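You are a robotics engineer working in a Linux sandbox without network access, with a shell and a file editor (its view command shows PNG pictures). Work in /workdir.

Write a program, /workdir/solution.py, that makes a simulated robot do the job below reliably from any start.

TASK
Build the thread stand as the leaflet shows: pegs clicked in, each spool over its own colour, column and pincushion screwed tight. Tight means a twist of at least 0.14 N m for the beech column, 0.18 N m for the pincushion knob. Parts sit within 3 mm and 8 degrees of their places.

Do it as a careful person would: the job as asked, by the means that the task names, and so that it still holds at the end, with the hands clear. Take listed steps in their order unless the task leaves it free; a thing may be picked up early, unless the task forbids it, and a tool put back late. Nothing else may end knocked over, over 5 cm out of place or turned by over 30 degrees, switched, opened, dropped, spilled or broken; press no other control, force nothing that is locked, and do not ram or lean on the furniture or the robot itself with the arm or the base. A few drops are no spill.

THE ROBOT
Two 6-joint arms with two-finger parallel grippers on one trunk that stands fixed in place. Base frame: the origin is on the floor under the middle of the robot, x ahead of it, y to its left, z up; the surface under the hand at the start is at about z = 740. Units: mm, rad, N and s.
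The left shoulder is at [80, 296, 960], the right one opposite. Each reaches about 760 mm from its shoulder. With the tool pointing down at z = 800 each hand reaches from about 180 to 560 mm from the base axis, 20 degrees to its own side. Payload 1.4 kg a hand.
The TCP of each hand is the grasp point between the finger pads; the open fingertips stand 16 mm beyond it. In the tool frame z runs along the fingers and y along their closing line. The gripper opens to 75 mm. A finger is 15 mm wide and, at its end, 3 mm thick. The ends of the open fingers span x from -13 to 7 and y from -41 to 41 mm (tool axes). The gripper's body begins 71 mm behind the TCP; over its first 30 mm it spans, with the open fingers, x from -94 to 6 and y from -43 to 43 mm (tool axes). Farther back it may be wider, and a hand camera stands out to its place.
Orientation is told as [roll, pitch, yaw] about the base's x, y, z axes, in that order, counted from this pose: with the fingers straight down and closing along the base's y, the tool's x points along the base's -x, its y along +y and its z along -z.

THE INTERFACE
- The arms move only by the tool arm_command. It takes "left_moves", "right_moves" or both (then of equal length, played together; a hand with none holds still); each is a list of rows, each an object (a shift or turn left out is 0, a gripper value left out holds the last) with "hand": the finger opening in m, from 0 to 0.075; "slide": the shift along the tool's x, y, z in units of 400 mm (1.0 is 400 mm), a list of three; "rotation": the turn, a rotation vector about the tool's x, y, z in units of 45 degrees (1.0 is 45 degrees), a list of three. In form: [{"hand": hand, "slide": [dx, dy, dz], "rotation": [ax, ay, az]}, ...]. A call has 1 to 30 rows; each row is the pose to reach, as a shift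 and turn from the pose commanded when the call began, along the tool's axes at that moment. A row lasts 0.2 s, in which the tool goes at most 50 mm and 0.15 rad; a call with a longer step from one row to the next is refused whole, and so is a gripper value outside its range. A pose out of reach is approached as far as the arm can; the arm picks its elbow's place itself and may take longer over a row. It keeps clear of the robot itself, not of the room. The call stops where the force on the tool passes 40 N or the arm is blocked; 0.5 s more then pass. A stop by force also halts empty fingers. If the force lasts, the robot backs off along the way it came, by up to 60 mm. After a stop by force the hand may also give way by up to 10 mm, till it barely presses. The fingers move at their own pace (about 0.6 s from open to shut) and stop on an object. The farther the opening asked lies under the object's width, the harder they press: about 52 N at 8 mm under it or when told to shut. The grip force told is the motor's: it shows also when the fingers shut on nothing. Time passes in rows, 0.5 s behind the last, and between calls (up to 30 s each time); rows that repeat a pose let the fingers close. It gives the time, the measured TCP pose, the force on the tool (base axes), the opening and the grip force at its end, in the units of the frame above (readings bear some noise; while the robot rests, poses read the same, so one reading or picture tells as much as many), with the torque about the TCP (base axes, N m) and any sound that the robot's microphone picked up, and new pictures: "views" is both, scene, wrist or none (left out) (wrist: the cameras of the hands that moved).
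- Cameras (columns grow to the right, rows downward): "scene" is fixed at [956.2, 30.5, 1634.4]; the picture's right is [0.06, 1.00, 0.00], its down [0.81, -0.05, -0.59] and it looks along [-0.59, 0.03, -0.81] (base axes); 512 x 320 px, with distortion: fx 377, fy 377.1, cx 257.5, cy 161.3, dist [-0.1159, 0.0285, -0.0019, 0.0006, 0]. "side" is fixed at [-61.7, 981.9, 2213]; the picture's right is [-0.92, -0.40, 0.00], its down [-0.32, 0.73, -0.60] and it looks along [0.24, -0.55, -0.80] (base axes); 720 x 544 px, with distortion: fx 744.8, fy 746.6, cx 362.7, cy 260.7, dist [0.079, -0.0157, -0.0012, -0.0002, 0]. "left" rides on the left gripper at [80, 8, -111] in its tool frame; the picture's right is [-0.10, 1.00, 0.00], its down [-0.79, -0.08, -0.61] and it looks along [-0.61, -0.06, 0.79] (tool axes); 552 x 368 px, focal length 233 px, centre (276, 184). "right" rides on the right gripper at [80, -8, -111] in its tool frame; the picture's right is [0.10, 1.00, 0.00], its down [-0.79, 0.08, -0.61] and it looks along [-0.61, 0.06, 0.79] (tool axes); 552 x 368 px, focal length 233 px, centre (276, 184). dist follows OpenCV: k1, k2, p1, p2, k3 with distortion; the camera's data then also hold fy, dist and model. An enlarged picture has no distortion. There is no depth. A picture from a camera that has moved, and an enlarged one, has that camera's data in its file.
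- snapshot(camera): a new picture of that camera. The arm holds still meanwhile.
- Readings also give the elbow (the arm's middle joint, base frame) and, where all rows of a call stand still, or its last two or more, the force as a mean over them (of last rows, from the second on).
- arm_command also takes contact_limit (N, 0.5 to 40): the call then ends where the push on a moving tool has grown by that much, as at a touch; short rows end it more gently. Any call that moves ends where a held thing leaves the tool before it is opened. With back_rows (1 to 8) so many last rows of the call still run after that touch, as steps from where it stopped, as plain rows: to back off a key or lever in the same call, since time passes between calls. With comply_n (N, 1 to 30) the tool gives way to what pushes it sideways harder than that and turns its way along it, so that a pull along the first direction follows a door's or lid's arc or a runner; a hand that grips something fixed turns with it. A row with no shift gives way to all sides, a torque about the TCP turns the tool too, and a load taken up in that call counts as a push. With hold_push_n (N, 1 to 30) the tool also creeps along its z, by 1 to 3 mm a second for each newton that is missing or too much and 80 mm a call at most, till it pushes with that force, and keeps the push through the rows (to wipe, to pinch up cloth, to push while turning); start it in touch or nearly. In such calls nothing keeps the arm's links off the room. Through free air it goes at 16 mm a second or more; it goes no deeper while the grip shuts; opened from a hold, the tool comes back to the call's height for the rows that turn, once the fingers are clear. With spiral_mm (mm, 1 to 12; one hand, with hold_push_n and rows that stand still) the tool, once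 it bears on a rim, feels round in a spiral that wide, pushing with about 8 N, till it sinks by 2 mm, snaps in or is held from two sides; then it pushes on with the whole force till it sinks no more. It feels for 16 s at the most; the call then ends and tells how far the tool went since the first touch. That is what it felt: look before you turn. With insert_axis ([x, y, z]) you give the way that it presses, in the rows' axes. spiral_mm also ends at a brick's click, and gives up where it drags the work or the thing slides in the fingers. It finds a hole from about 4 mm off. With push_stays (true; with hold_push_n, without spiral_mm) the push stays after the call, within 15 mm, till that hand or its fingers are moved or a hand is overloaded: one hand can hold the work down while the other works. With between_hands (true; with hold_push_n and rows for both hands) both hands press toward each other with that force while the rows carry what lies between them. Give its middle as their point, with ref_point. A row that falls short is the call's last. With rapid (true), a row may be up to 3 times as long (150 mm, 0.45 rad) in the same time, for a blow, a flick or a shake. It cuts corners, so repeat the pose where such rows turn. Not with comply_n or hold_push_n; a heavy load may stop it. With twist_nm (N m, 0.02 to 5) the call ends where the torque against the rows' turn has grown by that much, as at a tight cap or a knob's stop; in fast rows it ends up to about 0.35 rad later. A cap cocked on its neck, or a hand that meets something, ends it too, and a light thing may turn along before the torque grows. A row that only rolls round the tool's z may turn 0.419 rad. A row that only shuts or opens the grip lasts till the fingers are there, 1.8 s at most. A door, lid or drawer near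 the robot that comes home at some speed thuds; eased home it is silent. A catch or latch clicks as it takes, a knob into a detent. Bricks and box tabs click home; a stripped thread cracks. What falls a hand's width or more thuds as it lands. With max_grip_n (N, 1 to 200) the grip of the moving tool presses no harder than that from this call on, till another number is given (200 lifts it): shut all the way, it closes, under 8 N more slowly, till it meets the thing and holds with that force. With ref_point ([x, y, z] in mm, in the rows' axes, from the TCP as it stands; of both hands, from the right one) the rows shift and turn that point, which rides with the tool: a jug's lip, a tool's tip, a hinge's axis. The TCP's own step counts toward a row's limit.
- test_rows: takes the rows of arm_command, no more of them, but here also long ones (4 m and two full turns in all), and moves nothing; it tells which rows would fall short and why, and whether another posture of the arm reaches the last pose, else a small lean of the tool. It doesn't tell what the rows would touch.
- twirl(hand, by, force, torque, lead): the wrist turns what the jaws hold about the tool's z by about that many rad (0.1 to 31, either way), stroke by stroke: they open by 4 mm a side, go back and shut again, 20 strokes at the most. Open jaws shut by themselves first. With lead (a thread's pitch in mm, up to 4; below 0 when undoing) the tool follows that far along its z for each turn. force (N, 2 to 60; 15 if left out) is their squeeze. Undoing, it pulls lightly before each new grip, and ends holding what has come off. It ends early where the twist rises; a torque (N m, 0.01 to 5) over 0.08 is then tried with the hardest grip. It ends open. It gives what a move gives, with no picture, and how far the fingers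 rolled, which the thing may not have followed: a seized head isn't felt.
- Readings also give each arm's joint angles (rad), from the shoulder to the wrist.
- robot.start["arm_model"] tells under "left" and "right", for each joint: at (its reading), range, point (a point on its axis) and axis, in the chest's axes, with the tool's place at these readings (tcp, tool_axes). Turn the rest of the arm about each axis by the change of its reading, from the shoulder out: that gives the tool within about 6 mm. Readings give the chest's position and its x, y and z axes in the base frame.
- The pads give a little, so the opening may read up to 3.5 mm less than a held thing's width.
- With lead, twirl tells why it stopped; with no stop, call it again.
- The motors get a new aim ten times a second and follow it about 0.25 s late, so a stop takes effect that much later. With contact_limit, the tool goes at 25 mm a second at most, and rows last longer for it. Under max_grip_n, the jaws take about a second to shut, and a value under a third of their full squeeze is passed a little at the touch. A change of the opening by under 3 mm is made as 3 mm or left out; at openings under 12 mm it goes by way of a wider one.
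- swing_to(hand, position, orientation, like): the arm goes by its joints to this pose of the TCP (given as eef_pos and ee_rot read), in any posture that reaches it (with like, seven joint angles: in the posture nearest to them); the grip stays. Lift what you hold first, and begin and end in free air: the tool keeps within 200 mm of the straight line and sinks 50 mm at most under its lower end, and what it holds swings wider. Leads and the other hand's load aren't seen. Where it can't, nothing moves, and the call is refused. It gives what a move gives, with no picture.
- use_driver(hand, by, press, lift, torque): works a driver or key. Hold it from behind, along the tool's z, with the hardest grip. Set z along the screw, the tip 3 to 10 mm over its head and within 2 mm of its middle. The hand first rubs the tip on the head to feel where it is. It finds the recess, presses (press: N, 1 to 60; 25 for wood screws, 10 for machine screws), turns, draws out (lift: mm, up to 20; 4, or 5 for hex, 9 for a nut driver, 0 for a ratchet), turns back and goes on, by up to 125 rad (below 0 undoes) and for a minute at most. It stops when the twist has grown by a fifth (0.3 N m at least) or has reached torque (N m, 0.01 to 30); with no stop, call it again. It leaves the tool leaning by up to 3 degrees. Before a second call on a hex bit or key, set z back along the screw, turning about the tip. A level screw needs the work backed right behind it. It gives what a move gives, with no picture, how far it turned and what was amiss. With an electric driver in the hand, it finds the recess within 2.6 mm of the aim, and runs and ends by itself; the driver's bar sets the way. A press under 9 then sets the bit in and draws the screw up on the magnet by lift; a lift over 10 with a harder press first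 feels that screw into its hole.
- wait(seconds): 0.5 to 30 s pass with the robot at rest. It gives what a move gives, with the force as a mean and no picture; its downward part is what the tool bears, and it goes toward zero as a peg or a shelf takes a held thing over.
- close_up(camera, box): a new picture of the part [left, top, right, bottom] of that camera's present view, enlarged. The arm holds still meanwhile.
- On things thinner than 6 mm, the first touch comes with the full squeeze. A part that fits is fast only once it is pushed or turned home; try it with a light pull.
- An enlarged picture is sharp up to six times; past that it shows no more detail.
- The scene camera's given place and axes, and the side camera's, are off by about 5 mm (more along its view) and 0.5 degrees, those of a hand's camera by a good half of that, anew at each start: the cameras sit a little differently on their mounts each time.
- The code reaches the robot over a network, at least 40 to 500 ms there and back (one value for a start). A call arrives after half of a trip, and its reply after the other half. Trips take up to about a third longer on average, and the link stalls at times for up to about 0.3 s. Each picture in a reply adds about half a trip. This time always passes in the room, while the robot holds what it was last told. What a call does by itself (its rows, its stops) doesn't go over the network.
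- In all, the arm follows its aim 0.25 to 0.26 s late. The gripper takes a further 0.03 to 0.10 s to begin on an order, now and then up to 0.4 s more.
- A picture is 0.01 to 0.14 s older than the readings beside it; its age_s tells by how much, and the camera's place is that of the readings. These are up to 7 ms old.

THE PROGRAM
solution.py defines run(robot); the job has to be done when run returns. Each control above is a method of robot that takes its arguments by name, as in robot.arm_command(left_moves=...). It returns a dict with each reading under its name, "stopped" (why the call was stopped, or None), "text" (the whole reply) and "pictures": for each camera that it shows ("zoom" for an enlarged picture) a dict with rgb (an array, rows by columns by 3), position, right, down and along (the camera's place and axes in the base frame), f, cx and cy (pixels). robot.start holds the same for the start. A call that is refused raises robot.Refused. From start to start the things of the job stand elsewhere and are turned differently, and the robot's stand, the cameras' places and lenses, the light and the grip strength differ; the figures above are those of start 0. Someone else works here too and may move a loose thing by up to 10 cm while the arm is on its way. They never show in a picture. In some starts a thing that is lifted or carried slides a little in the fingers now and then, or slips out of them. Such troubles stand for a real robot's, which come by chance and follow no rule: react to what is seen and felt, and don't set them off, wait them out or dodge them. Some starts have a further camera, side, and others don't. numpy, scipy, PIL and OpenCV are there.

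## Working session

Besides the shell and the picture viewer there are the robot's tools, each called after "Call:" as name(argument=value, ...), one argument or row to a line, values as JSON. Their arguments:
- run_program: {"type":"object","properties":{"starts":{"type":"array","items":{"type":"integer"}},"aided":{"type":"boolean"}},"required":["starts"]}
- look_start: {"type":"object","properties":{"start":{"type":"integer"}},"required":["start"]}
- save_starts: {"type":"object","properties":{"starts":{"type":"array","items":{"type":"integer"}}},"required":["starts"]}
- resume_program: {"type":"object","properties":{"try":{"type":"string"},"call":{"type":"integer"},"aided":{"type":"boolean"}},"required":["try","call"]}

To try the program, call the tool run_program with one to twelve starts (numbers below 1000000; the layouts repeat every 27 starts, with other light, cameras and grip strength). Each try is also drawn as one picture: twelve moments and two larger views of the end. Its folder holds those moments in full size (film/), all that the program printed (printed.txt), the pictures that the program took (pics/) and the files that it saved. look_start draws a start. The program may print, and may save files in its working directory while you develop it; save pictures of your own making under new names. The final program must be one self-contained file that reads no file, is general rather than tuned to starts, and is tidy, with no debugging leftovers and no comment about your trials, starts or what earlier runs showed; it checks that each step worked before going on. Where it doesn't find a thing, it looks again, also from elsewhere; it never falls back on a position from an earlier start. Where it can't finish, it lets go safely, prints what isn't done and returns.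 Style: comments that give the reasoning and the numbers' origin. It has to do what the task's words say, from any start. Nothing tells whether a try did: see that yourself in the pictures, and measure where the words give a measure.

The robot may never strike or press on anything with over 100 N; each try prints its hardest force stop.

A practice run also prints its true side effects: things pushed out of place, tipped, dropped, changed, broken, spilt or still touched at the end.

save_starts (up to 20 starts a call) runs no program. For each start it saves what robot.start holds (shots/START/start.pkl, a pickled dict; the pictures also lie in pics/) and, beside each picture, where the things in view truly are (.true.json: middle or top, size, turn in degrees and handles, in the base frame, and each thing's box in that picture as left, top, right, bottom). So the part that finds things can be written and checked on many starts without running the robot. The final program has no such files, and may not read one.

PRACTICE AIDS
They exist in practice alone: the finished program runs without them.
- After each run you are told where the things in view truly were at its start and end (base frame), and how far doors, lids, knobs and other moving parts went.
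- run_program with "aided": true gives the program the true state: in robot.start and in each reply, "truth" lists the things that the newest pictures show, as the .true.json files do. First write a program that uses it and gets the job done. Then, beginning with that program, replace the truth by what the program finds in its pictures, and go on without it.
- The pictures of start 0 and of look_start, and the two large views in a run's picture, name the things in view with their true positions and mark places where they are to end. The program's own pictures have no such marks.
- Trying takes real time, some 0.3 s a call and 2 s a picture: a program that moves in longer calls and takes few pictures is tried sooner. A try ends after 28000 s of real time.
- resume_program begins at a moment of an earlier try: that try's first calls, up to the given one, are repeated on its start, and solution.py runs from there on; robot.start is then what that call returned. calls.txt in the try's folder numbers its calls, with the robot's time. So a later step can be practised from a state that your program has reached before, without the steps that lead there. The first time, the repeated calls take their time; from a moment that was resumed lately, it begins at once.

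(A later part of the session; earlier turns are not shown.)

```bash
cd /workdir && cat src/p2_arm.py src/dev.py
```

```text
# ---------------------------------------------------------------------------------------- calibration

class Calibration:
    """A Kalman filter over the errors of both arms and the places of the things that stand upright.

    A thing stays put and level while a camera moves round it; that is all the filter goes by.
    """

    OFFSET, SAG = slice(0, 6), slice(6, 9)
    MOUNT_SHIFT, MOUNT_TURN, CAMERA_SHIFT, CAMERA_TURN = (slice(i, i + 3) for i in (9, 12, 15, 18))
    # The spreads cover the errors that the robot's description owns up to: 2 to 6 degrees at the
    # hand, and about 3 mm and 0.3 degrees at its camera's mount.
    SPREAD = np.repeat([0.05, 0.015, 10.0, 0.025, 3.0, 0.005], [6, 3, 3, 3, 3, 3])
    # What the model leaves unexplained in one sighting (mm and rad).
    UNEXPLAINED = np.diag(np.repeat([1.0, 0.003], 3) ** 2)
    # Nothing shows where the whole scene stands, or how it is turned. So the left arm's mount sets that.
    DATUM = [HEADING, 9, 10, 14]

    def __init__(self):
        self.state = np.zeros(0)
        self.covariance = np.zeros((0, 0))

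    def enrol(self, values, spreads):
        """Adds unknowns and returns their indices."""
        slots = len(self.state) + np.arange(len(values))
        self.state = np.r_[self.state, values]
        self.covariance = np.pad(self.covariance, (0, len(values)))
        self.loosen(slots, spreads)
        return slots

    def loosen(self, slots, spreads):
        self.covariance[slots, slots] += np.square(spreads)

    def update(self, slots, misfit, noise, gate=30.0):
        """Makes misfit(state[slots]) small. Returns False, and changes nothing, if it is past belief."""
        state = self.state
        for _ in range(3):
            values = misfit(state[slots] + np.vstack([0 * slots, 1e-5 * np.eye(len(slots))]))
            slope = (values[1:] - values[0]).T / 1e-5
            surprise = slope @ (state - self.state)[slots] - values[0]
            cross = self.covariance[:, slots] @ slope.T
            weight = inv(slope @ cross[slots] + noise)
            state = self.state + cross @ weight @ surprise
        if surprise @ weight @ surprise > gate:
            return False
        self.state = state
        self.covariance -= cross @ weight @ cross.T
        self.covariance = (self.covariance + self.covariance.T) / 2
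        return True


# ---------------------------------------------------------------------------------------- the arms

class Arm:
    """One arm, steered joint by joint.

    Friction makes each joint trail its command by a nearly constant angle, a centimetre or more at the
    hand. So a command leads the wanted angle by that lag, which is learnt from move to move.
    """

    LAG = np.array([0.013, 0.033, 0.027, 0.026, 0.022, 0.020])   # read off free moves
    STIFFNESS = np.array([70.0, 76.0, 76.0, 9.0, 9.0, 4.8])      # N m / rad, from pressing on the table
    # The readings are the motors'. Against the hand camera's picture, a motor runs ahead of its link by
    # a share of its own lag, and by its gear's play.
    WIND_UP = np.array([0.13, 0.055, 0.055, 0.10, 0.11, 0.11])
    PLAY = np.array([0.0022, 0.0, 0.0, 0.0007, 0.0013, 0.0013])
    KICK_YIELD = 0.45                                            # a joint moves by this share of a kick's excess
    WIDEST = 75.0

    def __init__(self, robot, side, calibration):
        self.robot, self.side, self.calibration = robot, side, calibration
        self.sign = 1.0 if side == "left" else -1.0
        self.mount = shift(np.round(robot.start["chest position"]) + MOUNT * [1, self.sign, 1])
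        spreads = Calibration.SPREAD.copy()
        spreads[Calibration.DATUM] *= 0.0 if side == "left" else 1.4
        self.slots = calibration.enrol(0 * spreads, spreads)
        self.lags = np.array([self.LAG, self.LAG])               # going up and going down
        self.kicks = 0.006 + self.lags                           # the least kicks that move the joints
        self.command, self.adrift = None, True                   # in joint angles; adrift while it is only a guess
        self.read(robot.start)
        self.held, self.source = None, None                      # what it carries, and its pose when it took that
        self.gripping = False                                    # whether the fingers are told to shut
        self.cast = np.zeros(2)                                  # the camera's colour cast
        self.heard = ""
        picture = robot.start["pictures"][side]
        camera = shift(picture["position"])
        axes = np.transpose([picture[name] for name in ("right", "down", "along")])
        camera[:3, :3] = Rotation.from_matrix(axes).as_matrix()
        self.lens = inv(self.mount @ chain(self.reading)) @ camera
        self.focal, self.centre = picture["f"], np.array([picture["cx"], picture["cy"]])
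        self.size = np.array(np.shape(picture["rgb"])[1::-1])

    def read(self, reply):
        """Takes the joint angles from a reply. They come in steps of 0.1 degree; the position refines them."""
        raw = reply[self.side + "_joint angles"]
        q = np.array([-self.sign * raw[0], raw[1], raw[3], raw[4],
                      self.sign * (raw[5] - np.pi / 2), self.sign * raw[6]])
        told = shift(reply[self.side + "_eef_pos"])
        told[:3, :3] = Rotation.from_euler("xyz", reply[self.side + "_ee_rot"]).as_matrix()
        weights = 1 / np.repeat([0.1, 0.0006], 3)
        slope = jacobian(q) * weights[:, None]
        error = difference(told @ DOWN, self.mount @ chain(q)) * weights
        self.reading = q + np.linalg.solve(slope.T @ slope + np.eye(6) / 0.0006 ** 2, slope.T @ error)
        self.command = self.reading if self.command is None else self.command
        load = self.command - self.reading
        self.q = self.reading - self.WIND_UP * load - self.PLAY * np.tanh(load / 0.003)
        self.opening = reply[self.side + "_width"]
        self.force = np.array(reply[self.side + "_force"])
        self.moment = np.array(reply[self.side + "_moment"])

    # ---- where the hand truly is

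    @staticmethod
    def true_angles(errors, q):
        """The links' angles with the motors' offsets and the sag under the arm's weight."""
        unfolded = unfold(q)
        hand = -130 * np.sin(unfolded[..., 3])          # the hand's weight acts about 130 mm below the wrist
        whole = unfolded[..., 1] + hand
        levers = np.stack([whole, whole - UPPER_ARM * np.sin(q[..., SHOULDER]), hand], -1) / 400
        angles = q + errors[..., Calibration.OFFSET]
        angles[..., SHOULDER:YAW] += errors[..., Calibration.SAG] * levers
        return angles

    def true_mount(self, errors):
        return self.mount @ shift(errors[..., Calibration.MOUNT_SHIFT]) @ turn(errors[..., Calibration.MOUNT_TURN])

    def true_lens(self, errors):
        return shift(errors[..., Calibration.CAMERA_SHIFT]) @ self.lens @ turn(errors[..., Calibration.CAMERA_TURN])

    def true_tool(self, errors, q):
        return self.true_mount(errors) @ chain(self.true_angles(errors, q))

    @property
    def errors(self):
        return self.calibration.state[self.slots]

    def tool(self, q=None):
        return self.true_tool(self.errors, self.q if q is None else q)

    pose = property(tool)

    def locate(self, point, q=None):
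        """Where a point of the tool is in the room."""
        return carry(self.tool(q), point[None])[..., 0, :]

    def joints(self, pose):
        """The angles at which the tool truly has this pose."""
        q = wanted = unchain(inv(self.true_mount(self.errors)) @ pose)
        for _ in range(3):
            q = q + wanted - self.true_angles(self.errors, q)
        return q

    def margin(self, pose):
        """The leeway at this pose; out of reach stays out of reach, whatever the elbow's offset."""
        bend = unchain(inv(self.true_mount(self.errors)) @ pose)[..., ELBOW] - (LOWEST + RESERVE)[ELBOW]
        return np.minimum(leeway(self.joints(pose)), bend)

    # ---- commands

    def resume(self):
        """Makes the command known again, at the start or after a stop, without moving the hand."""
        pose = self.mount @ chain(self.reading)
        angles = Rotation.from_matrix((pose @ DOWN)[:3, :3]).as_euler("xyz")
        try:
            reply = self.robot.swing_to(hand=self.side, position=pose[:3, 3].tolist(), orientation=angles.tolist())
        except self.robot.Refused:                # too near the robot's body; the guess will do to get away
            note("      resume refused")  #dev
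            return
        self.command, self.adrift = self.reading, False
        self.read(reply)

    def play(self, commands, opening=None):
        """Sends joint commands, a row each, split where a row would pass 50 mm or 0.15 rad."""
        if self.adrift:
            self.resume()
        before = self.q  #dev
        rows = [self.command]
        for command in np.clip(commands, LOWEST, HIGHEST):
            step = difference(chain(command), chain(rows[-1]))
            count = int(max(norm(step[:3]) / 47, norm(step[3:]) / 0.142)) + 1
            rows.extend(np.linspace(rows[-1], command, count + 1)[1:])
        for first in range(1, len(rows), 30):
            batch = np.array(rows[first:first + 30])
            steps = difference(inv(chain(self.command)) @ chain(batch), np.eye(4))
            moves = [{"slide": (step[:3] / 400).tolist(), "rotation": (step[3:] / (np.pi / 4)).tolist()}
                     for step in steps]
            if opening is not None:
                moves[0]["hand"], self.gripping = min(opening, self.WIDEST) / 1000, opening == 0
            reply = self.robot.arm_command(**{self.side + "_moves": moves})
            trouble = reply["stopped"] or ("out of reach" in reply["text"] and "out of reach")
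            self.command, self.adrift = (None, True) if trouble else (batch[-1], self.adrift)
            self.read(reply)
            played(self, before, batch)  #dev
            self.heard += reply["text"]
            if trouble:
                raise Setback(f"the {self.side} arm was stopped: {trouble}")

    def lead(self, path):
        """The commands that make the joints follow a path, and the way each joint's last run went."""
        steps = np.diff(np.vstack([self.q, path]), axis=0)
        sense = np.sign(steps) * (abs(steps).sum(0) > 0.004)      # smaller steps can't be made this way
        for row in range(1, len(sense)):
            sense[row] = np.where(abs(steps[row]) > 1e-5, sense[row], sense[row - 1])
        lags = np.where(sense > 0, self.lags[0], self.lags[1]) * sense
        last_run = (np.cumprod(sense[::-1] == sense[-1], axis=0) * steps[::-1]).sum(0)
        return np.vstack([self.q + 0.7 * lags[0], path + lags]), last_run

    def glide(self, path, opening=None, free=True):
        """Follows joint angles, a row each, and ends without load. A move through free air tells the lags."""
        commands, last_run = self.lead(path)
        self.play([*commands, commands[-1], commands[-1], path[-1]], opening)
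        if free:
            short = np.clip((path[-1] - self.q) * np.sign(last_run), -0.01, 0.01)
            self.lags += 0.5 * short * np.array([last_run > 0.015, last_run < -0.015])
            self.lags = np.clip(self.lags, 0.3 * self.LAG, 2 * self.LAG)

    def bear_along(self, path, force, point):
        """Follows joint angles while a point of the tool presses down, and stays under that load."""
        commands, _ = self.lead(path)
        commands += [self.bearing(force, point, q) for q in (self.q, *path)]
        self.play([*commands, commands[-1]])

    def relax(self, opening=None):
        """Takes all load off the joints; then, if an opening is given, moves the fingers."""
        if self.adrift or (abs(self.command - self.q) > 0.5 * self.LAG).any():
            self.play([self.q] * 2)
        if opening is not None:
            self.play([self.q] * 4, opening)

    def line(self, pose, speed=12.0, **options):
        """Takes the tool straight to a pose, by speed mm a row at most."""
        start = self.tool()
        step = difference(pose, start)
        count = int(1.5 * max(norm(step[:3]), 320 * norm(step[3:])) / speed) + 2
        poses = displaced(start, np.outer(ease(count), step))
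        self.glide(fold(unfold(self.joints(poses)), least_bend=0.12), **options)

    # The last millimetres. A joint that is led slowly sticks and then jumps by 2 to 6 mm at the hand, but a
    # short kick moves it by less. Heading and elbow rest meanwhile: the wrist does the aiming, which tilts
    # the hand by a degree at most, and the shoulder alone swings the hand down on a known arc.

    def poised(self, pose, height):
        """The tool's pose from which the shoulder alone lowers it by height to this pose."""
        q = self.joints(pose)
        q[SHOULDER] += height / jacobian(q)[2, SHOULDER]
        return self.tool(q)

    def solve(self, point, target):
        """The angles that take a point of the tool to a target by shoulder and wrist alone."""
        q, free = self.q.copy(), [SHOULDER, PITCH, YAW]
        for _ in range(4):
            slope = (self.locate(point, q + 1e-5 * np.eye(6)[free]) - self.locate(point, q)).T / 1e-5
            q[free] += np.linalg.solve(slope, target - self.locate(point, q))
        return q

    def kick(self, step):
        """Moves joints by a few milliradians, with a command that lasts for one row only."""
        start, sense = self.q, np.sign(step)
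        ways = np.array([sense > 0, sense < 0])
        kick = (self.kicks * ways).sum(0) + np.minimum(abs(step), 0.02) / self.KICK_YIELD
        self.play([start + sense * kick, start + step, start + step])
        short = np.clip(abs(step) - sense * (self.q - start), -0.004, 0.004)
        self.kicks = np.clip(self.kicks + ways * 0.4 * short / self.KICK_YIELD, 0.5 * self.LAG, 2.2 * self.LAG)

    def aim(self, point, target, within, height=0.0, leeway=1.0):
        """Brings a point of the tool onto the shoulder's arc through a target, height (give or take leeway) above it."""
        for _ in range(8):
            step = self.solve(point, target) - self.q
            rise = -jacobian(self.q)[2, SHOULDER]
            step[SHOULDER] -= height / rise
            # The fingertips are 260 mm from the wrist.
            step *= abs(step) * (0, rise / leeway, 0, 260 / within, 260 / within, 0) > 1
            if not step.any():
                break
            self.kick(step)

    def bearing(self, force, point, q):
        """The commands' share that makes a point of the tool press down with a force."""
        slope = (self.locate(point, q + 1e-5 * np.eye(6)) - self.locate(point, q))[:, 2] / 1e-5
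        return -force * slope / 1000 / self.STIFFNESS

    def lower(self, height):
        """Swings the hand down by the shoulder alone. What stops it short bears 0.4 N for each millimetre."""
        step = -height / jacobian(self.q)[2, SHOULDER]
        self.play(self.q + np.outer(self.lags[0, SHOULDER] + step * np.minimum(np.arange(7) / 4, 1), np.eye(6)[SHOULDER]))

    def press(self, force, point, wiggle=0.0):
        """Presses a point of the tool down on what it touches, while the wrist urges it round with wiggle N."""
        command = self.q + self.bearing(force, point, self.q) + self.lags[0] * np.eye(6)[SHOULDER]
        rows = list(np.linspace(self.command, command, 4)[1:])
        if wiggle:
            # Once round, once back, and then fading, so that a wrist that is free ends where it began.
            ring = (circle(1.0, 6) @ np.eye(6)[[PITCH, YAW]])[[*range(6), *range(5, -1, -1), 4, 2, 0, 4, 2, 0]]
            sizes = np.outer(np.r_[np.ones(12), np.linspace(0.95, 0.55, 6)], self.LAG + 0.26 * wiggle / self.STIFFNESS)
            rows.extend(command + sizes * ring)
        self.play([*rows, command, command])


def ease(count):
    """Shares of a way for count rows, with a gentle start and end."""
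    return (1 - np.cos(np.linspace(0, np.pi, count + 1)[1:])) / 2
# ---- dev hooks
import pickle, time
np.set_printoptions(linewidth=200, suppress=True, precision=1)
DEV = {}
class Spy:
    """logs every call's text (without the readings) to texts.txt"""
    def __init__(s, robot):
        s.r = robot; s.start = robot.start; s.Refused = robot.Refused; s.n = 0; s.t0 = time.time(); s.f = open('texts.txt', 'w'); s.truth = robot.start.get('truth') or []; s.last = robot.start
    def __getattr__(s, name):
        def call(**kw):
            s.n += 1
            if s.last['clock'] > CAP or time.time() - s.t0 > 1.7 * CAP: raise Cap()
            r = getattr(s.r, name)(**kw)
            if r.get('truth'): s.truth = r['truth']
            if 'clock' in r: s.last = r
            keep = [l for l in r['text'].split('\n') if not l.startswith(('left_', 'right_', 'chest', 'clock')) and 'allow a turn' not in l and 'of its own' not in l]
            rows = [len(v) for k, v in kw.items() if k.endswith('moves')]
            s.f.write(f"{s.n} {time.time()-s.t0:.1f} {name} {rows} t={r.get('clock')} {r.get('stopped')} | {' | '.join(keep)}\n"); s.f.flush()
            for l in keep:
                if 'heard' in l or 'stopped' in l: note('      !!', s.n, l[:200])
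            return r
        return call
_note = open('notes.txt', 'w')
def note(*a): print(*a, file=_note, flush=True)
def spy(robot):
    DEV['robot'] = Spy(robot); DEV['log'] = open('views.pkl', 'wb'); DEV['n'] = 0
    pickle.dump(dict(robot.start), DEV['log'])
    return DEV['robot']
import sys
_plays = open('plays.txt', 'w')
def played(arm, before, batch):
    f = lambda v: ' '.join('%.1f' % x for x in v)
    print(DEV['robot'].n, arm.side[0], sys._getframe(2).f_code.co_name, sys._getframe(3).f_code.co_name, len(batch), f(1e3 * before), '|', f(1e3 * (batch[-1] - before)), '|', f(1e3 * (arm.q - before)), '|', f(arm.force), file=_plays, flush=True)
_said = []
def print(*a, _print=print, **k):
    if not k:
        note('PRINT', *a)
        if a in _said or str(a[0]).endswith('is on.'): return
        _said.append(a)
    _print(*a, **k)
def watch(bench): DEV['bench'] = bench
def now(): return 'call %d t=%.0f real %.0f' % (DEV['robot'].n, DEV['robot'].last['clock'], time.time() - DEV['robot'].t0)
STOP_AFTER = None
def enough(bench, seats): return STOP_AFTER is not None and sum(s.done for s in seats) >= STOP_AFTER
NAMES = dict(base='base', column='column', peg='peg', spool='cotton', shelf='shelf', bobbin='pink', pincushion='cushion')
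def truth_of(bench, thing):
    T = [t for t in DEV['robot'].truth if NAMES[thing.kind.name] in t['name']]
    if not T: return ''
    t = min(T, key=lambda t: norm(np.array(t['centre']) - thing.middle - DEV.get('frame', 0)))
    if thing.kind is BASE: DEV['frame'] = np.array(t['centre']) - thing.place * (1, 1, 0) - 760 * Z
    return 'T(%d %d %d y%d t%d)' % (*t['centre'], t['yaw'], t['tilt'])
def seen(view, tag, thing=None, sighting=None):
    b = DEV['bench']; DEV['n'] += 1
    pickle.dump(dict(n=DEV['n'], call=DEV['robot'].n, tag=tag, side=view.arm.side, jpg=cv2.imencode('.jpg', np.ascontiguousarray(view.rgb), [1, 96])[1], focal=view.focal, centre=view.centre, q=view.q, opening=view.arm.opening,
                     errors=view.arm.errors.copy(), cast=view.arm.cast, kind=thing and thing.kind.name, before=thing and thing.pose, pose=sighting and sighting.pose, support=sighting and sighting.support,
                     things=[(t.kind.name, t.colour, t.pose, t.mounted, t is thing) for t in b.things], truth=DEV['robot'].truth), DEV['log']); DEV['log'].flush()
    if thing:
        d = difference(sighting.pose, thing.pose); R = view.tool[:3, :3] if tag == 'held' else np.eye(3)
        note('     #%d' % DEV['n'], tag, thing, 'sup %.2f cov %.2f' % (sighting.support, sighting.coverage), d[:3] @ R, np.degrees(d[3:] @ R), truth_of(b, thing))
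def err(arm, pose):
    e = difference(arm.tool(), pose); return f'{e[:3]} {np.degrees(e[3:])}'
def state(arm): return f'z {arm.tool()[2,3]:.1f} F {arm.force} Mz {arm.moment[2]:.2f} w {arm.opening} lag {((arm.command-arm.q)*1e3).round().astype(int) if arm.command is not None else None}'

CAP = 2700
class Cap(BaseException): pass
_run = run
def run(robot):
    try: _run(robot)
    except Cap: note('CAP', now()); print('CAP')
```

```bash
cd /workdir && for s in 0 1 7 12; do echo == $s; awk '/PLAN pincushion/{f=1} f' runs/026_start$s/notes.txt | grep -v "base base\|held \|line_up\|aimed" | awk '/piece/{printf "%s ", $0 ~ /Mz/ ? gensub(/.*Mz ([-0-9.]+).*/,"\\1",1) : ""; next} /shut/{printf "| "; next} {print}' | cut -c1-700; done
```

```text
== 0
PLAN pincushion call 709 t=1286 real 1739 [(np.float64(1.2), 'right', 30)]
     #242 spot pincushion sup 0.62 cov 1.00 [-8.9  0.4  2.3] [ 0.2  1.  -4.9] 
      new slots pincushion True
     #243 spot pincushion sup 0.62 cov 1.00 [ 0.2  0.4 -0.3] [ 0.1  1.  -1.2] 
   down [ 1.9 -0.7  1.9] [ 0.2 -0.3  0.2]
     #244 spot pincushion sup 0.55 cov 1.00 [-0.5  0.5  1. ] [0.1 1.1 2.6] 
|    lowered [-0.2  1.5  1.3] [-2.6 -2.3  3.5]
   coaxed [-0.1  2.5 -2.1] [-1.5 -2.   4.2]
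   slid [-1.6  1.2  8.7] [2.1 2.4 2.2]
   coaxed [-0.7  2.7  8.8] [-2.2 -1.3  4.6]
   strokes left [  10.    55.9 -115.9]
| 0.12 0.15 0.15 0.15 0.09 0.10 | 0.09 0.16 0.16 0.12 0.12 0.12 | 0.12 0.19 0.14 0.10 0.10 0.04 | 0.12 0.14 0.11 0.10 0.10 0.09 | 0.12 0.13 0.14 0.11 0.12 0.09 | 0.12 0.13 0.13 0.11 0.10 0.08 | 0.13 0.13 0.14 0.10 0.12 0.08 | 0.13 0.09 0.12 0.11 0.10 0.07 | 0.12 0.15 0.13 0.11 0.07 0.06 | 0.15 0.19 0.11 0.15 0.15 0.06 | 0.11 0.15 0.15 0.12 0.12 0.09 | 0.13 0.12 0.10 0.16 0.10 0.09 | 0.13 0.15 0.13 0.28 0.61    screwed 38.5 0.49 False
     #265 inspect pincushion sup 0.74 cov 1.00 [0.2 1.  4.9] [-0.2  0.  -2.3] 
   excess 3.9964362298204725
     #267 inspect pincushion sup 0.76 cov 1.00 [-0.7  0.   5.1] [-0.  -0.2  2.1] 
   excess 4.521813479726334
     #269 inspect pincushion sup 0.74 cov 1.00 [-0.2  1.4  4.9] [-0.2 -0.2 -1.9] 
   excess 3.6363869896083303
PRINT Setback: the pincushion is tight but not down.
SETBACK the pincushion is tight but not down call 902 t=1735 real 3360
   strokes left [  10.    55.9 -115.9]
| 0.88    screwed 0.5 0.73 False
     #272 inspect pincushion sup 0.74 cov 1.00 [-0.2  0.   5.1] [-0.1  0.1 -1.3] 
   excess 4.892275373021409
     #274 inspect pincushion sup 0.76 cov 1.00 [-0.6  0.   5.3] [-0.1 -0.1 -2. ] 
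   excess 4.743246596181988
     #276 inspect pincushion sup 0.71 cov 1.00 [0.  1.7 5. ] [-0.4 -0.1 -0.1] 
   excess 3.6060914003069344
PRINT Setback: the pincushion is tight but not down.
SETBACK the pincushion is tight but not down call 920 t=1771 real 3424
   strokes left [  10.    55.9 -115.9]
| 1.05    screwed 0.5 0.9 False
     #279 inspect pincushion sup 0.72 cov 1.00 [-0.1 -0.2  5.4] [0.  0.2 5. ] 
   excess 5.165324315946928
     #281 inspect pincushion sup 0.76 cov 1.00 [-0.6  0.   5.3] [-0.1 -0.   2.6] 
   excess 4.738691242008224
     #283 inspect pincushion sup 0.73 cov 1.00 [-0.1  1.4  5. ] [-0.3 -0.  -2.1] 
   excess 3.806161960354488
PRINT Setback: the pincushion is tight but not down.
SETBACK the pincushion is tight but not down call 939 t=1808 real 3494
   strokes left [  10.    55.9 -115.9]
| 0.86    screwed 0.5 0.71 False
     #286 inspect pincushion sup 0.74 cov 1.00 [-0.2  0.1  5.3] [-0.2  0.1  3.3] 
   excess 5.112808415538303
     #288 inspect pincushion sup 0.75 cov 1.00 [-0.6  0.   5.2] [-0.1  0.  -2.4] 
   excess 4.7607137462432005
     #290 inspect pincushion sup 0.73 cov 1.00 [-0.1  1.6  5.1] [-0.3 -0.1 -2.3] 
   excess 3.8031570974109723
PRINT Setback: the pincushion is tight but not down.
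SETBACK the pincushion is tight but not down call 956 t=1844 real 3557
   strokes left [  10.    55.9 -115.9]
| 0.71    screwed 0.5 0.5599999999999999 False
     #293 inspect pincushion sup 0.75 cov 1.00 [-0.  -0.1  5.3] [-0.   0.2  3.8] 
   excess 5.184933597354012
     #295 inspect pincushion sup 0.74 cov 1.00 [-0.5  0.1  5.5] [-0.1  0.1  3.3] 
   excess 5.027019898037288
     #297 inspect pincushion sup 0.72 cov 1.00 [-0.1  1.7  5.2] [-0.4 -0.1 -0.1] 
   excess 3.7773531054526632
PRINT Setback: the pincushion is tight but not down.
SETBACK the pincushion is tight but not down call 973 t=1879 real 3622
   strokes left [  10.    55.9 -115.9]
| 0.89    screwed 0.5 0.74 False
      new slots base False
     #300 inspect pincushion sup 0.73 cov 1.00 [-0.2 -0.2  5.5] [-0.   0.2  0.3] 
   excess 5.282158519039695
     #302 inspect pincushion sup 0.74 cov 1.00 [-0.8  0.1  5.7] [-0.1  0.   4.7] 
   excess 5.045872324167154
     #304 inspect pincushion sup 0.73 cov 1.00 [0.1 1.3 5.3] [-0.3  0.   2.2] 
   excess 4.288308450494213
PRINT Setback: the pincushion is tight but not down.
SETBACK the pincushion is tight but not down call 990 t=1914 real 3682
   strokes left [  10.    55.9 -115.9]
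| 0.76    screwed 0.5 0.61 False
     #307 inspect pincushion sup 0.75 cov 1.00 [-0.4 -0.   5.6] [-0.1  0.1  0.9] 
   excess 5.24503246484595
     #309 inspect pincushion sup 0.75 cov 1.00 [-0.5  0.1  5.5] [-0.1  0.1 -2.2] 
   excess 5.0467710201825415
     #311 inspect pincushion sup 0.74 cov 1.00 [0.1 1.5 5. ] [-0.3  0.1  2.7] 
   excess 3.8737000843703293
PRINT Setback: the pincushion is tight but not down.
SETBACK the pincushion is tight but not down call 1007 t=1949 real 3748
   strokes left [  10.    55.9 -115.9]
| 0.92    screwed 0.5 0.77 False
      new slots base False
     #314 inspect pincushion sup 0.72 cov 1.00 [-0.  -0.1  5.4] [-0.1  0.3 -2.9] 
   excess 5.359924219296532
     #316 inspect pincushion sup 0.52 cov 1.00 [2.3 1.2 0.7] [ 0.2  1.1 11.7] 
   excess 2.854426788371652
PRINT The pincushion is on.
PRINT The thread stand is built.
END call 1023 t=1987 real 3808
== 1
PLAN pincushion call 654 t=1153 real 1627 [(np.float64(1.3), 'right', 30)]
     #230 spot pincushion sup 0.57 cov 1.00 [-7.9  7.5  2.3] [-0.1  1.  -3.4] 
      new slots pincushion True
     #231 spot pincushion sup 0.63 cov 1.00 [-0.5  0.1  0.2] [-0.2  1.1 -2.9] 
   down [-1.7 -0.8 -1.6] [-0.1  0.  -0.2]
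     #232 spot pincushion sup 0.53 cov 1.00 [-0.4  0.3  1.6] [-0.1  0.9  2. ] 
|    lowered [ 1.1 -0.6  2.9] [-2.8 -2.1  3.1]
   coaxed [1.4 0.9 2.1] [-1.8 -1.8  4.9]
   MISSED (0, 0)
   lowered [ 0.7 -0.3  1.9] [-6.4 -4.4  2.5]
   coaxed [ 1.2  1.5 -2.5] [-8.1 -5.6  3.9]
   slid [-0.9  0.7  8.3] [3.4 1.6 3.3]
   coaxed [-0.4  2.   9. ] [1.  0.2 7. ]
   strokes left [ 20.  30. -90.]
      new slots base False
| 0.16 0.15 0.18 0.07 | 0.14 0.19 0.12 0.09 | 0.14 0.13 0.16 0.08 | 0.13 0.18 0.16 0.11 | 0.18 0.15 0.13 0.07 | 0.16 0.15 0.14 0.09 | 0.17 0.17 0.16 0.09 | 0.14 0.14 0.15 0.12 | 0.16 0.16 0.13 0.10 | 0.17 0.18 0.14 0.10 | 0.18 0.14 0.12 0.10 | 0.17 0.19 0.19 0.12 | 0.14 0.18 0.16 0.09 | 0.16 0.16 0.14 0.03 | 0.13 0.18 0.20 0.11 | 0.15 0.16 0.18 0.12 | 0.14 0.16 0.16 0.10 | 0.15 0.16 0.15 0.13 | 0.25 0.59    screwed 38.74630939427413 0.43999999999999995 False
     #266 inspect pincushion sup 0.72 cov 1.00 [-0.7 -0.5  3.7] [ 0.1 -0.2  2.1] 
   excess 3.378135244374727
      new slots base False
     #268 inspect pincushion sup 0.70 cov 1.00 [0.5 0.2 2.8] [-0.1  0.2 -5.9] 
   excess 3.172220054453628
     #270 inspect pincushion sup 0.70 cov 1.00 [0.3 0.5 4.5] [-0.3  0.3  4.1] 
   excess 4.196271435008545
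PRINT Setback: the pincushion is tight but not down.
SETBACK the pincushion is tight but not down call 886 t=1650 real 3637
   strokes left [ 20.  30. -90.]
      new slots base False
| 0.77    screwed 0.5235987755982988 0.62 False
     #274 inspect pincushion sup 0.70 cov 1.00 [-1.5 -0.1  4.8] [ 0.  -0.5 -3.9] 
   excess 3.607469373309966
      new slots base False
     #276 inspect pincushion sup 0.74 cov 1.00 [0.1 0.  3.2] [0.1 0.1 6. ] 
   excess 3.2731326544085366
     #278 inspect pincushion sup 0.69 cov 1.00 [0.4 0.1 4.3] [-0.2  0.2 -0.8] 
   excess 4.258838768206345
PRINT Setback: the pincushion is tight but not down.
SETBACK the pincushion is tight but not down call 906 t=1686 real 3700
   strokes left [ 20.  30. -90.]
      new slots base False
| 0.93    screwed 0.5235987755982988 0.78 False
     #282 inspect pincushion sup 0.72 cov 1.00 [-1.3  0.1  4.9] [ 0.1 -0.5  2.9] 
   excess 3.806402963470916
      new slots base False
     #284 inspect pincushion sup 0.68 cov 1.00 [ 0.6 -0.   2.5] [ 0.1  0.2 -0.9] 
   excess 2.845119122062477
PRINT The pincushion is on.
PRINT The thread stand is built.
END call 926 t=1727 real 3791
== 7
PLAN pincushion call 656 t=1212 real 1737 [(np.float64(0.4), 'right', 10)]
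     #236 spot pincushion sup 0.68 cov 1.00 [-3.9  0.8  5.4] [-0.1 -0.2 -0. ] 
      new slots pincushion True
   down [-1.2 -1.  -0.6] [ 0.1 -0.  -0.3]
     #237 spot pincushion sup 0.71 cov 1.00 [ 0.4 -0.5 -0.3] [ 0.  -0.2  0.6] 
|    lowered [ 0.3  0.3 -2.5] [-5.4 -6.8  1.8]
   coaxed [-0.4  0.5 -2.5] [-7.4 -8.1  3.6]
   MISSED (0, 0)
   lowered [0.1 0.9 4.7] [-8.2 -8.5  3.7]
   coaxed [-1.  -0.8 -0.7] [-4.7 -4.2  3.4]
   slid [ 0.1 -2.5 10.9] [9.7 9.4 8.5]
   coaxed [-0.4 -1.4 11. ] [-5.1 -5.7  4.5]
   strokes right [ 10.  135.9 -35.9]
| 0.14 0.16 0.13 0.16 0.15 0.10 | 0.13 0.14 0.13 0.13 0.12 0.14 | 0.15 0.18 0.17 0.14 0.09 0.11 | 0.15 0.11 0.15 0.16 0.14 0.09 | 0.12 0.13 0.15 0.13 0.11 0.12 | 0.11 0.14 0.17 0.14 0.15 0.11 | 0.14 0.15 0.17 0.13 0.13 0.14 | 0.14 0.12 0.12 0.14 0.11 0.10 | 0.15 0.12 0.14 0.17 0.13 0.16 | 0.13 0.14 0.19 0.12 0.12 0.13 | 0.17 0.17 0.13 0.11 0.17 0.11 | 0.17 0.13 0.18 0.13 0.10 0.11 | 0.13 0.15 0.25 0.63    screwed 38.0 0.49 False
     #264 inspect pincushion sup 0.75 cov 1.00 [-0.7 -0.3  5.3] [ 0.1 -0.2 -4. ] 
   excess 4.552102715003746
     #266 inspect pincushion sup 0.76 cov 1.00 [-0.1 -0.9  5.1] [ 0.2 -0.2 -3.7] 
   excess 4.4085384281131414
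     #268 inspect pincushion sup 0.78 cov 1.00 [-1.  -0.   4.9] [ 0.  -0.5 -1. ] 
   excess 4.002440579144973
PRINT Setback: the pincushion is tight but not down.
SETBACK the pincushion is tight but not down call 857 t=1671 real 3515
   strokes right [ 10.  135.9 -35.9]
| 0.94    screwed 0.5 0.7899999999999999 False
     #271 inspect pincushion sup 0.76 cov 1.00 [ 0.4 -1.   5.9] [ 0.2 -0.   3.5] 
   excess 4.87249303644641
     #273 inspect pincushion sup 0.77 cov 1.00 [ 0.2 -0.9  5.2] [ 0.2  0.1 -1.4] 
   excess 4.431301778975634
     #275 inspect pincushion sup 0.78 cov 1.00 [-0.9 -0.3  5. ] [ 0.2 -0.4 -0.1] 
   excess 4.17935099786402
PRINT Setback: the pincushion is tight but not down.
SETBACK the pincushion is tight but not down call 875 t=1709 real 3583
   strokes right [ 10.  135.9 -35.9]
| 0.44    screwed 0.5 0.29000000000000004 False
     #278 inspect pincushion sup 0.78 cov 1.00 [ 0.3 -0.8  5.7] [ 0.1 -0.   2. ] 
   excess 4.865201360003675
     #280 inspect pincushion sup 0.77 cov 1.00 [ 0.1 -0.9  5.1] [ 0.2 -0.  -0.5] 
   excess 4.366645726829831
     #282 inspect pincushion sup 0.77 cov 1.00 [-1.2 -0.2  5.2] [ 0.1 -0.5 -1.5] 
   excess 4.106666071727849
PRINT Setback: the pincushion is tight but not down.
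SETBACK the pincushion is tight but not down call 893 t=1747 real 3655
   strokes right [ 10.  135.9 -35.9]
| 0.48    screwed 0.5 0.32999999999999996 False
     #285 inspect pincushion sup 0.79 cov 1.00 [ 0.3 -0.9  5.8] [ 0.2 -0.  -4.8] 
   excess 4.811498564336694
     #287 inspect pincushion sup 0.77 cov 1.00 [ 0.1 -1.3  5.4] [ 0.3  0.  -3.2] 
   excess 4.311483586946425
     #289 inspect pincushion sup 0.78 cov 1.00 [-0.8 -0.1  4.7] [ 0.  -0.4  3.2] 
   excess 4.030931176703702
PRINT Setback: the pincushion is tight but not down.
SETBACK the pincushion is tight but not down call 910 t=1784 real 3724
   strokes right [ 10.  135.9 -35.9]
| 0.50    screwed 0.5 0.35 False
     #292 inspect pincushion sup 0.77 cov 1.00 [ 0.5 -1.1  5.7] [0.2 0.  2.3] 
   excess 4.535558826647151
     #294 inspect pincushion sup 0.76 cov 1.00 [ 0.1 -1.2  5.4] [0.3 0.  4.2] 
   excess 4.375251798600104
     #296 inspect pincushion sup 0.79 cov 1.00 [-0.9  0.   4.8] [-0.  -0.5 -2.7] 
   excess 4.005637987286029
PRINT Setback: the pincushion is tight but not down.
SETBACK the pincushion is tight but not down call 927 t=1821 real 3789
   strokes right [ 10.  135.9 -35.9]
| 1.07    screwed 0.5 0.92 False
     #299 inspect pincushion sup 0.76 cov 1.00 [ 0.6 -1.1  6. ] [0.1 0.1 3.7] 
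   excess 4.769504122872597
     #301 inspect pincushion sup 0.77 cov 1.00 [ 0.1 -1.1  5.1] [ 0.3 -0.  -2.5] 
   excess 4.163640078631744
     #303 inspect pincushion sup 0.78 cov 1.00 [-1.  -0.1  5. ] [ 0.  -0.4 -1.5] 
   excess 4.11869861387625
PRINT Setback: the pincushion is tight but not down.
SETBACK the pincushion is tight but not down call 944 t=1857 real 3866
   strokes right [ 10.  135.9 -35.9]
| 0.74    screwed 0.5 0.59 False
     #306 inspect pincushion sup 0.77 cov 1.00 [ 0.4 -1.1  5.9] [ 0.3 -0.   3.8] 
   excess 4.745786933367284
     #308 inspect pincushion sup 0.77 cov 1.00 [ 0.  -1.   5.1] [ 0.3 -0.1 -3.1] 
   excess 4.170546582186714
     #310 inspect pincushion sup 0.78 cov 1.00 [-1.  -0.1  5. ] [ 0.1 -0.4 -4.3] 
   excess 4.152191936009599
PRINT Setback: the pincushion is tight but not down.
SETBACK the pincushion is tight but not down call 961 t=1894 real 3932
   strokes right [ 10.  135.9 -35.9]
| 1.17    screwed 0.5 1.02 False
      new slots base False
     #313 inspect pincushion sup 0.75 cov 1.00 [ 0.6 -1.   6. ] [0.2 0.  5.4] 
   excess 4.845264417679629
     #315 inspect pincushion sup 0.79 cov 1.00 [ 0.2 -1.1  5.1] [ 0.3  0.1 -2.3] 
   excess 4.152966402267056
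     #317 inspect pincushion sup 0.79 cov 1.00 [-1.   0.   4.7] [ 0.1 -0.5 -0.6] 
   excess 3.816306189681985
PRINT Setback: the pincushion is tight but not down.
SETBACK the pincushion is tight but not down call 978 t=1931 real 4000
   strokes right [ 10.  135.9 -35.9]
| 1.14    screwed 0.5 0.9899999999999999 False
     #320 inspect pincushion sup 0.67 cov 1.00 [ 0.4 -0.8  5.3] [0.1 0.  6.4] 
   excess 4.326082673127116
     #322 inspect pincushion sup 0.78 cov 1.00 [ 0.  -1.1  5.1] [ 0.3 -0.   3.1] 
   excess 4.135604441550223
     #324 inspect pincushion sup 0.79 cov 1.00 [-0.9 -0.1  4.3] [ 0.2 -0.5 -1.3] 
   excess 3.5293489083585357
PRINT Setback: the pincushion is tight but not down.
SETBACK the pincushion is tight but not down call 995 t=1968 real 4067
   strokes right [ 10.  135.9 -35.9]
| 1.08    screwed 0.5 0.93 False
     #327 inspect pincushion sup 0.77 cov 1.00 [ 0.5 -1.1  5.7] [0.3 0.  7.3] 
   excess 4.603367435358422
     #329 inspect pincushion sup 0.79 cov 1.00 [ 0.2 -1.1  5. ] [0.3 0.  2.5] 
   excess 4.084792036477131
     #331 inspect pincushion sup 0.79 cov 1.00 [-1.1  0.   4.6] [ 0.1 -0.5  0.2] 
   excess 3.7105038325704713
PRINT Setback: the pincushion is tight but not down.
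SETBACK the pincushion is tight but not down call 1014 t=2008 real 4142
   strokes right [ 10.  135.9 -35.9]
| 0.98    screwed 0.5 0.83 False
     #334 inspect pincushion sup 0.73 cov 1.00 [ 0.6 -1.1  5.9] [ 0.2  0.  -7. ] 
   excess 4.6623148919262185
     #336 inspect pincushion sup 0.78 cov 1.00 [-0.1 -0.9  4.8] [ 0.3 -0.1  0.9] 
   excess 3.9709117731079866
     #338 inspect pincushion sup 0.79 cov 1.00 [-1.1 -0.2  4.8] [ 0.2 -0.5  0.2] 
   excess 3.864326065163305
PRINT Setback: the pincushion is tight but not down.
SETBACK the pincushion is tight but not down call 1031 t=2045 real 4212
   strokes right [ 10.  135.9 -35.9]
| 1.06    screwed 0.5 0.91 False
     #341 inspect pincushion sup 0.77 cov 1.00 [ 0.5 -1.2  5.9] [0.3 0.  3. ] 
   excess 4.599005422497466
     #343 inspect pincushion sup 0.77 cov 1.00 [-0.  -1.   4.9] [ 0.4 -0.1  2.5] 
   excess 4.033668147881581
     #345 inspect pincushion sup 0.78 cov 1.00 [-1.4 -0.1  5.1] [ 0.1 -0.6 -2. ] 
   excess 3.8646095376768033
PRINT Setback: the pincushion is tight but not down.
SETBACK the pincushion is tight but not down call 1049 t=2083 real 4276
   strokes right [ 10.  135.9 -35.9]
| 1.11    screwed 0.5 0.9600000000000001 False
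     #348 inspect pincushion sup 0.77 cov 1.00 [ 0.7 -1.   5.7] [0.3 0.1 4. ] 
   excess 4.506915013227651
     #350 inspect pincushion sup 0.78 cov 1.00 [ 0.2 -0.9  4.8] [0.3 0.  1.2] 
   excess 3.9624522478579327
     #352 inspect pincushion sup 0.79 cov 1.00 [-1.5 -0.   5.2] [ 0.1 -0.6  3.6] 
   excess 3.9555785753457906
PRINT Setback: the pincushion is tight but not down.
SETBACK the pincushion is tight but not down call 1068 t=2123 real 4346
PRINT Not done: pincushion.
END call 1070 t=2133 real 4353
== 12
PLAN pincushion call 694 t=1381 real 1990 [(np.float64(0.4), 'right', 10)]
     #262 spot pincushion sup 0.62 cov 1.00 [ 0.  -0.8  4.2] [-0.  -0.3  2. ] 
      new slots pincushion True
   down [-0.  -0.7 -0.1] [ 0.3  0.1 -0.1]
     #263 spot pincushion sup 0.70 cov 1.00 [-0.7 -0.7  0.4] [ 0.1 -0.  -2.7] 
|    lowered [ 0.7 -1.3 -1.9] [-6.6 -7.6  0.9]
   coaxed [-0.2 -0.8 -2. ] [-3.3 -3.5  4.2]
   MISSED (0, 0)
   lowered [0.2 2.  5.7] [-5.5 -8.7  4.3]
   coaxed [0.4 1.9 5.8] [-4.4 -3.8  5. ]
   MISSED (0, 0)
   lowered [-0.3  0.1 -2.5] [-5.6 -6.3  1.5]
   coaxed [-0.7  0.4 -2.4] [-4.  -4.8  4.3]
   MISSED (0, 0)
   lowered [ 0.5 -0.7 -0.4] [-7.4 -6.6  3. ]
   coaxed [-0.5 -0.  -0.5] [-4.8 -6.4  5.3]
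   MISSED (1.5, 0)
   lowered [-0.5  1.2  5.5] [-7.  -7.9  4.9]
   coaxed [-0.7  1.6  5.8] [-1.  -1.9  6.6]
   MISSED (-1.5, 0)
   lowered [ 0.9 -0.4  2.1] [-6.5 -8.1  3.5]
   coaxed [ 1.8 -1.7 -2.4] [-3.3 -2.7  3.4]
   slid [-0.6 -0.8  9.9] [0.3 1.7 4.3]
   coaxed [-1.4  0.9  9.9] [-4.7 -5.2  4.7]
   strokes right [  0.  135.9 -35.9]
| 0.16 0.15 0.14 0.17 0.16 0.16 | 0.12 0.16 0.14 0.14 0.11 0.16 | 0.14 0.16 0.12 0.15 0.16 0.12 | 0.07 0.14 0.15 0.14 0.15 0.15 | 0.12 0.14 0.13 0.18 0.14 0.12 | 0.16 0.13 0.14 0.17 0.15 0.15 | 0.12 0.11 0.15 0.14 0.18 0.15 | 0.13 0.16 0.17 0.15 0.16 0.13 | 0.11 0.11 0.14 0.14 0.17 0.15 | 0.12 0.14 0.16 0.14 0.17 0.14 | 0.11 0.17 0.11 0.17 0.16 0.16 | 0.15 0.13 0.16 0.15 0.12 0.14 | 0.18 0.12 0.14 0.40 0.74    screwed 38.5 0.595 False
     #306 inspect pincushion sup 0.43 cov 1.00 [-0.  -0.1  4.1] [0.1 0.3 0.8] 
   excess 4.020692393706966
     #308 inspect pincushion sup 0.76 cov 1.00 [ 0.2 -1.3  5.3] [ 0.3  0.1 -0.7] 
   excess 4.134061642340001
     #310 inspect pincushion sup 0.65 cov 1.00 [-0.1 -0.2  4.1] [ 0.1  0.2 17.5] 
   excess 3.998668655593362
PRINT Setback: the pincushion is tight but not down.
SETBACK the pincushion is tight but not down call 942 t=1945 real 4105
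   strokes right [  0.  135.9 -35.9]
| 0.57    screwed 0.5 0.41999999999999993 False
     #313 inspect pincushion sup 0.58 cov 1.00 [-0.3 -0.6  4.2] [ 0.  -0.3 -6.1] 
   excess 3.75689769354086
     #315 inspect pincushion sup 0.76 cov 1.00 [ 0.3 -1.4  5.4] [ 0.3  0.1 -4.5] 
   excess 4.155343748438426
     #317 inspect pincushion sup 0.52 cov 1.00 [ 0.  -0.2  3.4] [0.1 0.2 6.5] 
   excess 3.4896349393383588
PRINT Setback: the pincushion is tight but not down.
SETBACK the pincushion is tight but not down call 960 t=1987 real 4174
   strokes right [  0.  135.9 -35.9]
| 0.71    screwed 0.5 0.5599999999999999 False
     #320 inspect pincushion sup 0.67 cov 1.00 [-0.1 -0.   3.5] [ -0.2  -0.2 -14.2] 
   excess 3.5113687677163097
     #322 inspect pincushion sup 0.77 cov 1.00 [ 0.2 -1.3  5.3] [0.3 0.  1.9] 
   excess 4.169141699863949
     #324 inspect pincushion sup 0.70 cov 1.00 [-0.5 -0.2  4.4] [ 0.  -0.   1.1] 
   excess 3.9157814886148454
PRINT Setback: the pincushion is tight but not down.
SETBACK the pincushion is tight but not down call 978 t=2029 real 4239
   strokes right [  0.  135.9 -35.9]
| 0.68    screwed 0.5 0.53 False
     #327 inspect pincushion sup 0.39 cov 1.00 [ 0.3 -0.5  3.7] [-0.3 -0.3 13.4] 
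   excess 3.025537338000708
     #329 inspect pincushion sup 0.77 cov 1.00 [ 0.1 -1.3  5.4] [ 0.3 -0.   2.2] 
   excess 4.259889109968059
     #331 inspect pincushion sup 0.64 cov 1.00 [-0.  -0.2  3.6] [  0.1   0.1 -14.2] 
   excess 3.5180183703439276
PRINT Setback: the pincushion is tight but not down.
SETBACK the pincushion is tight but not down call 997 t=2072 real 4306
   strokes right [  0.  135.9 -35.9]
| 0.83    screwed 0.5 0.6799999999999999 False
     #334 inspect pincushion sup 0.45 cov 1.00 [-0.6  0.8 -0.1] [-0.7 -0.2 -1.9] 
   excess 1.0904037823774317
PRINT The pincushion is on.
PRINT The thread stand is built.
END call 1012 t=2114 real 4372
```

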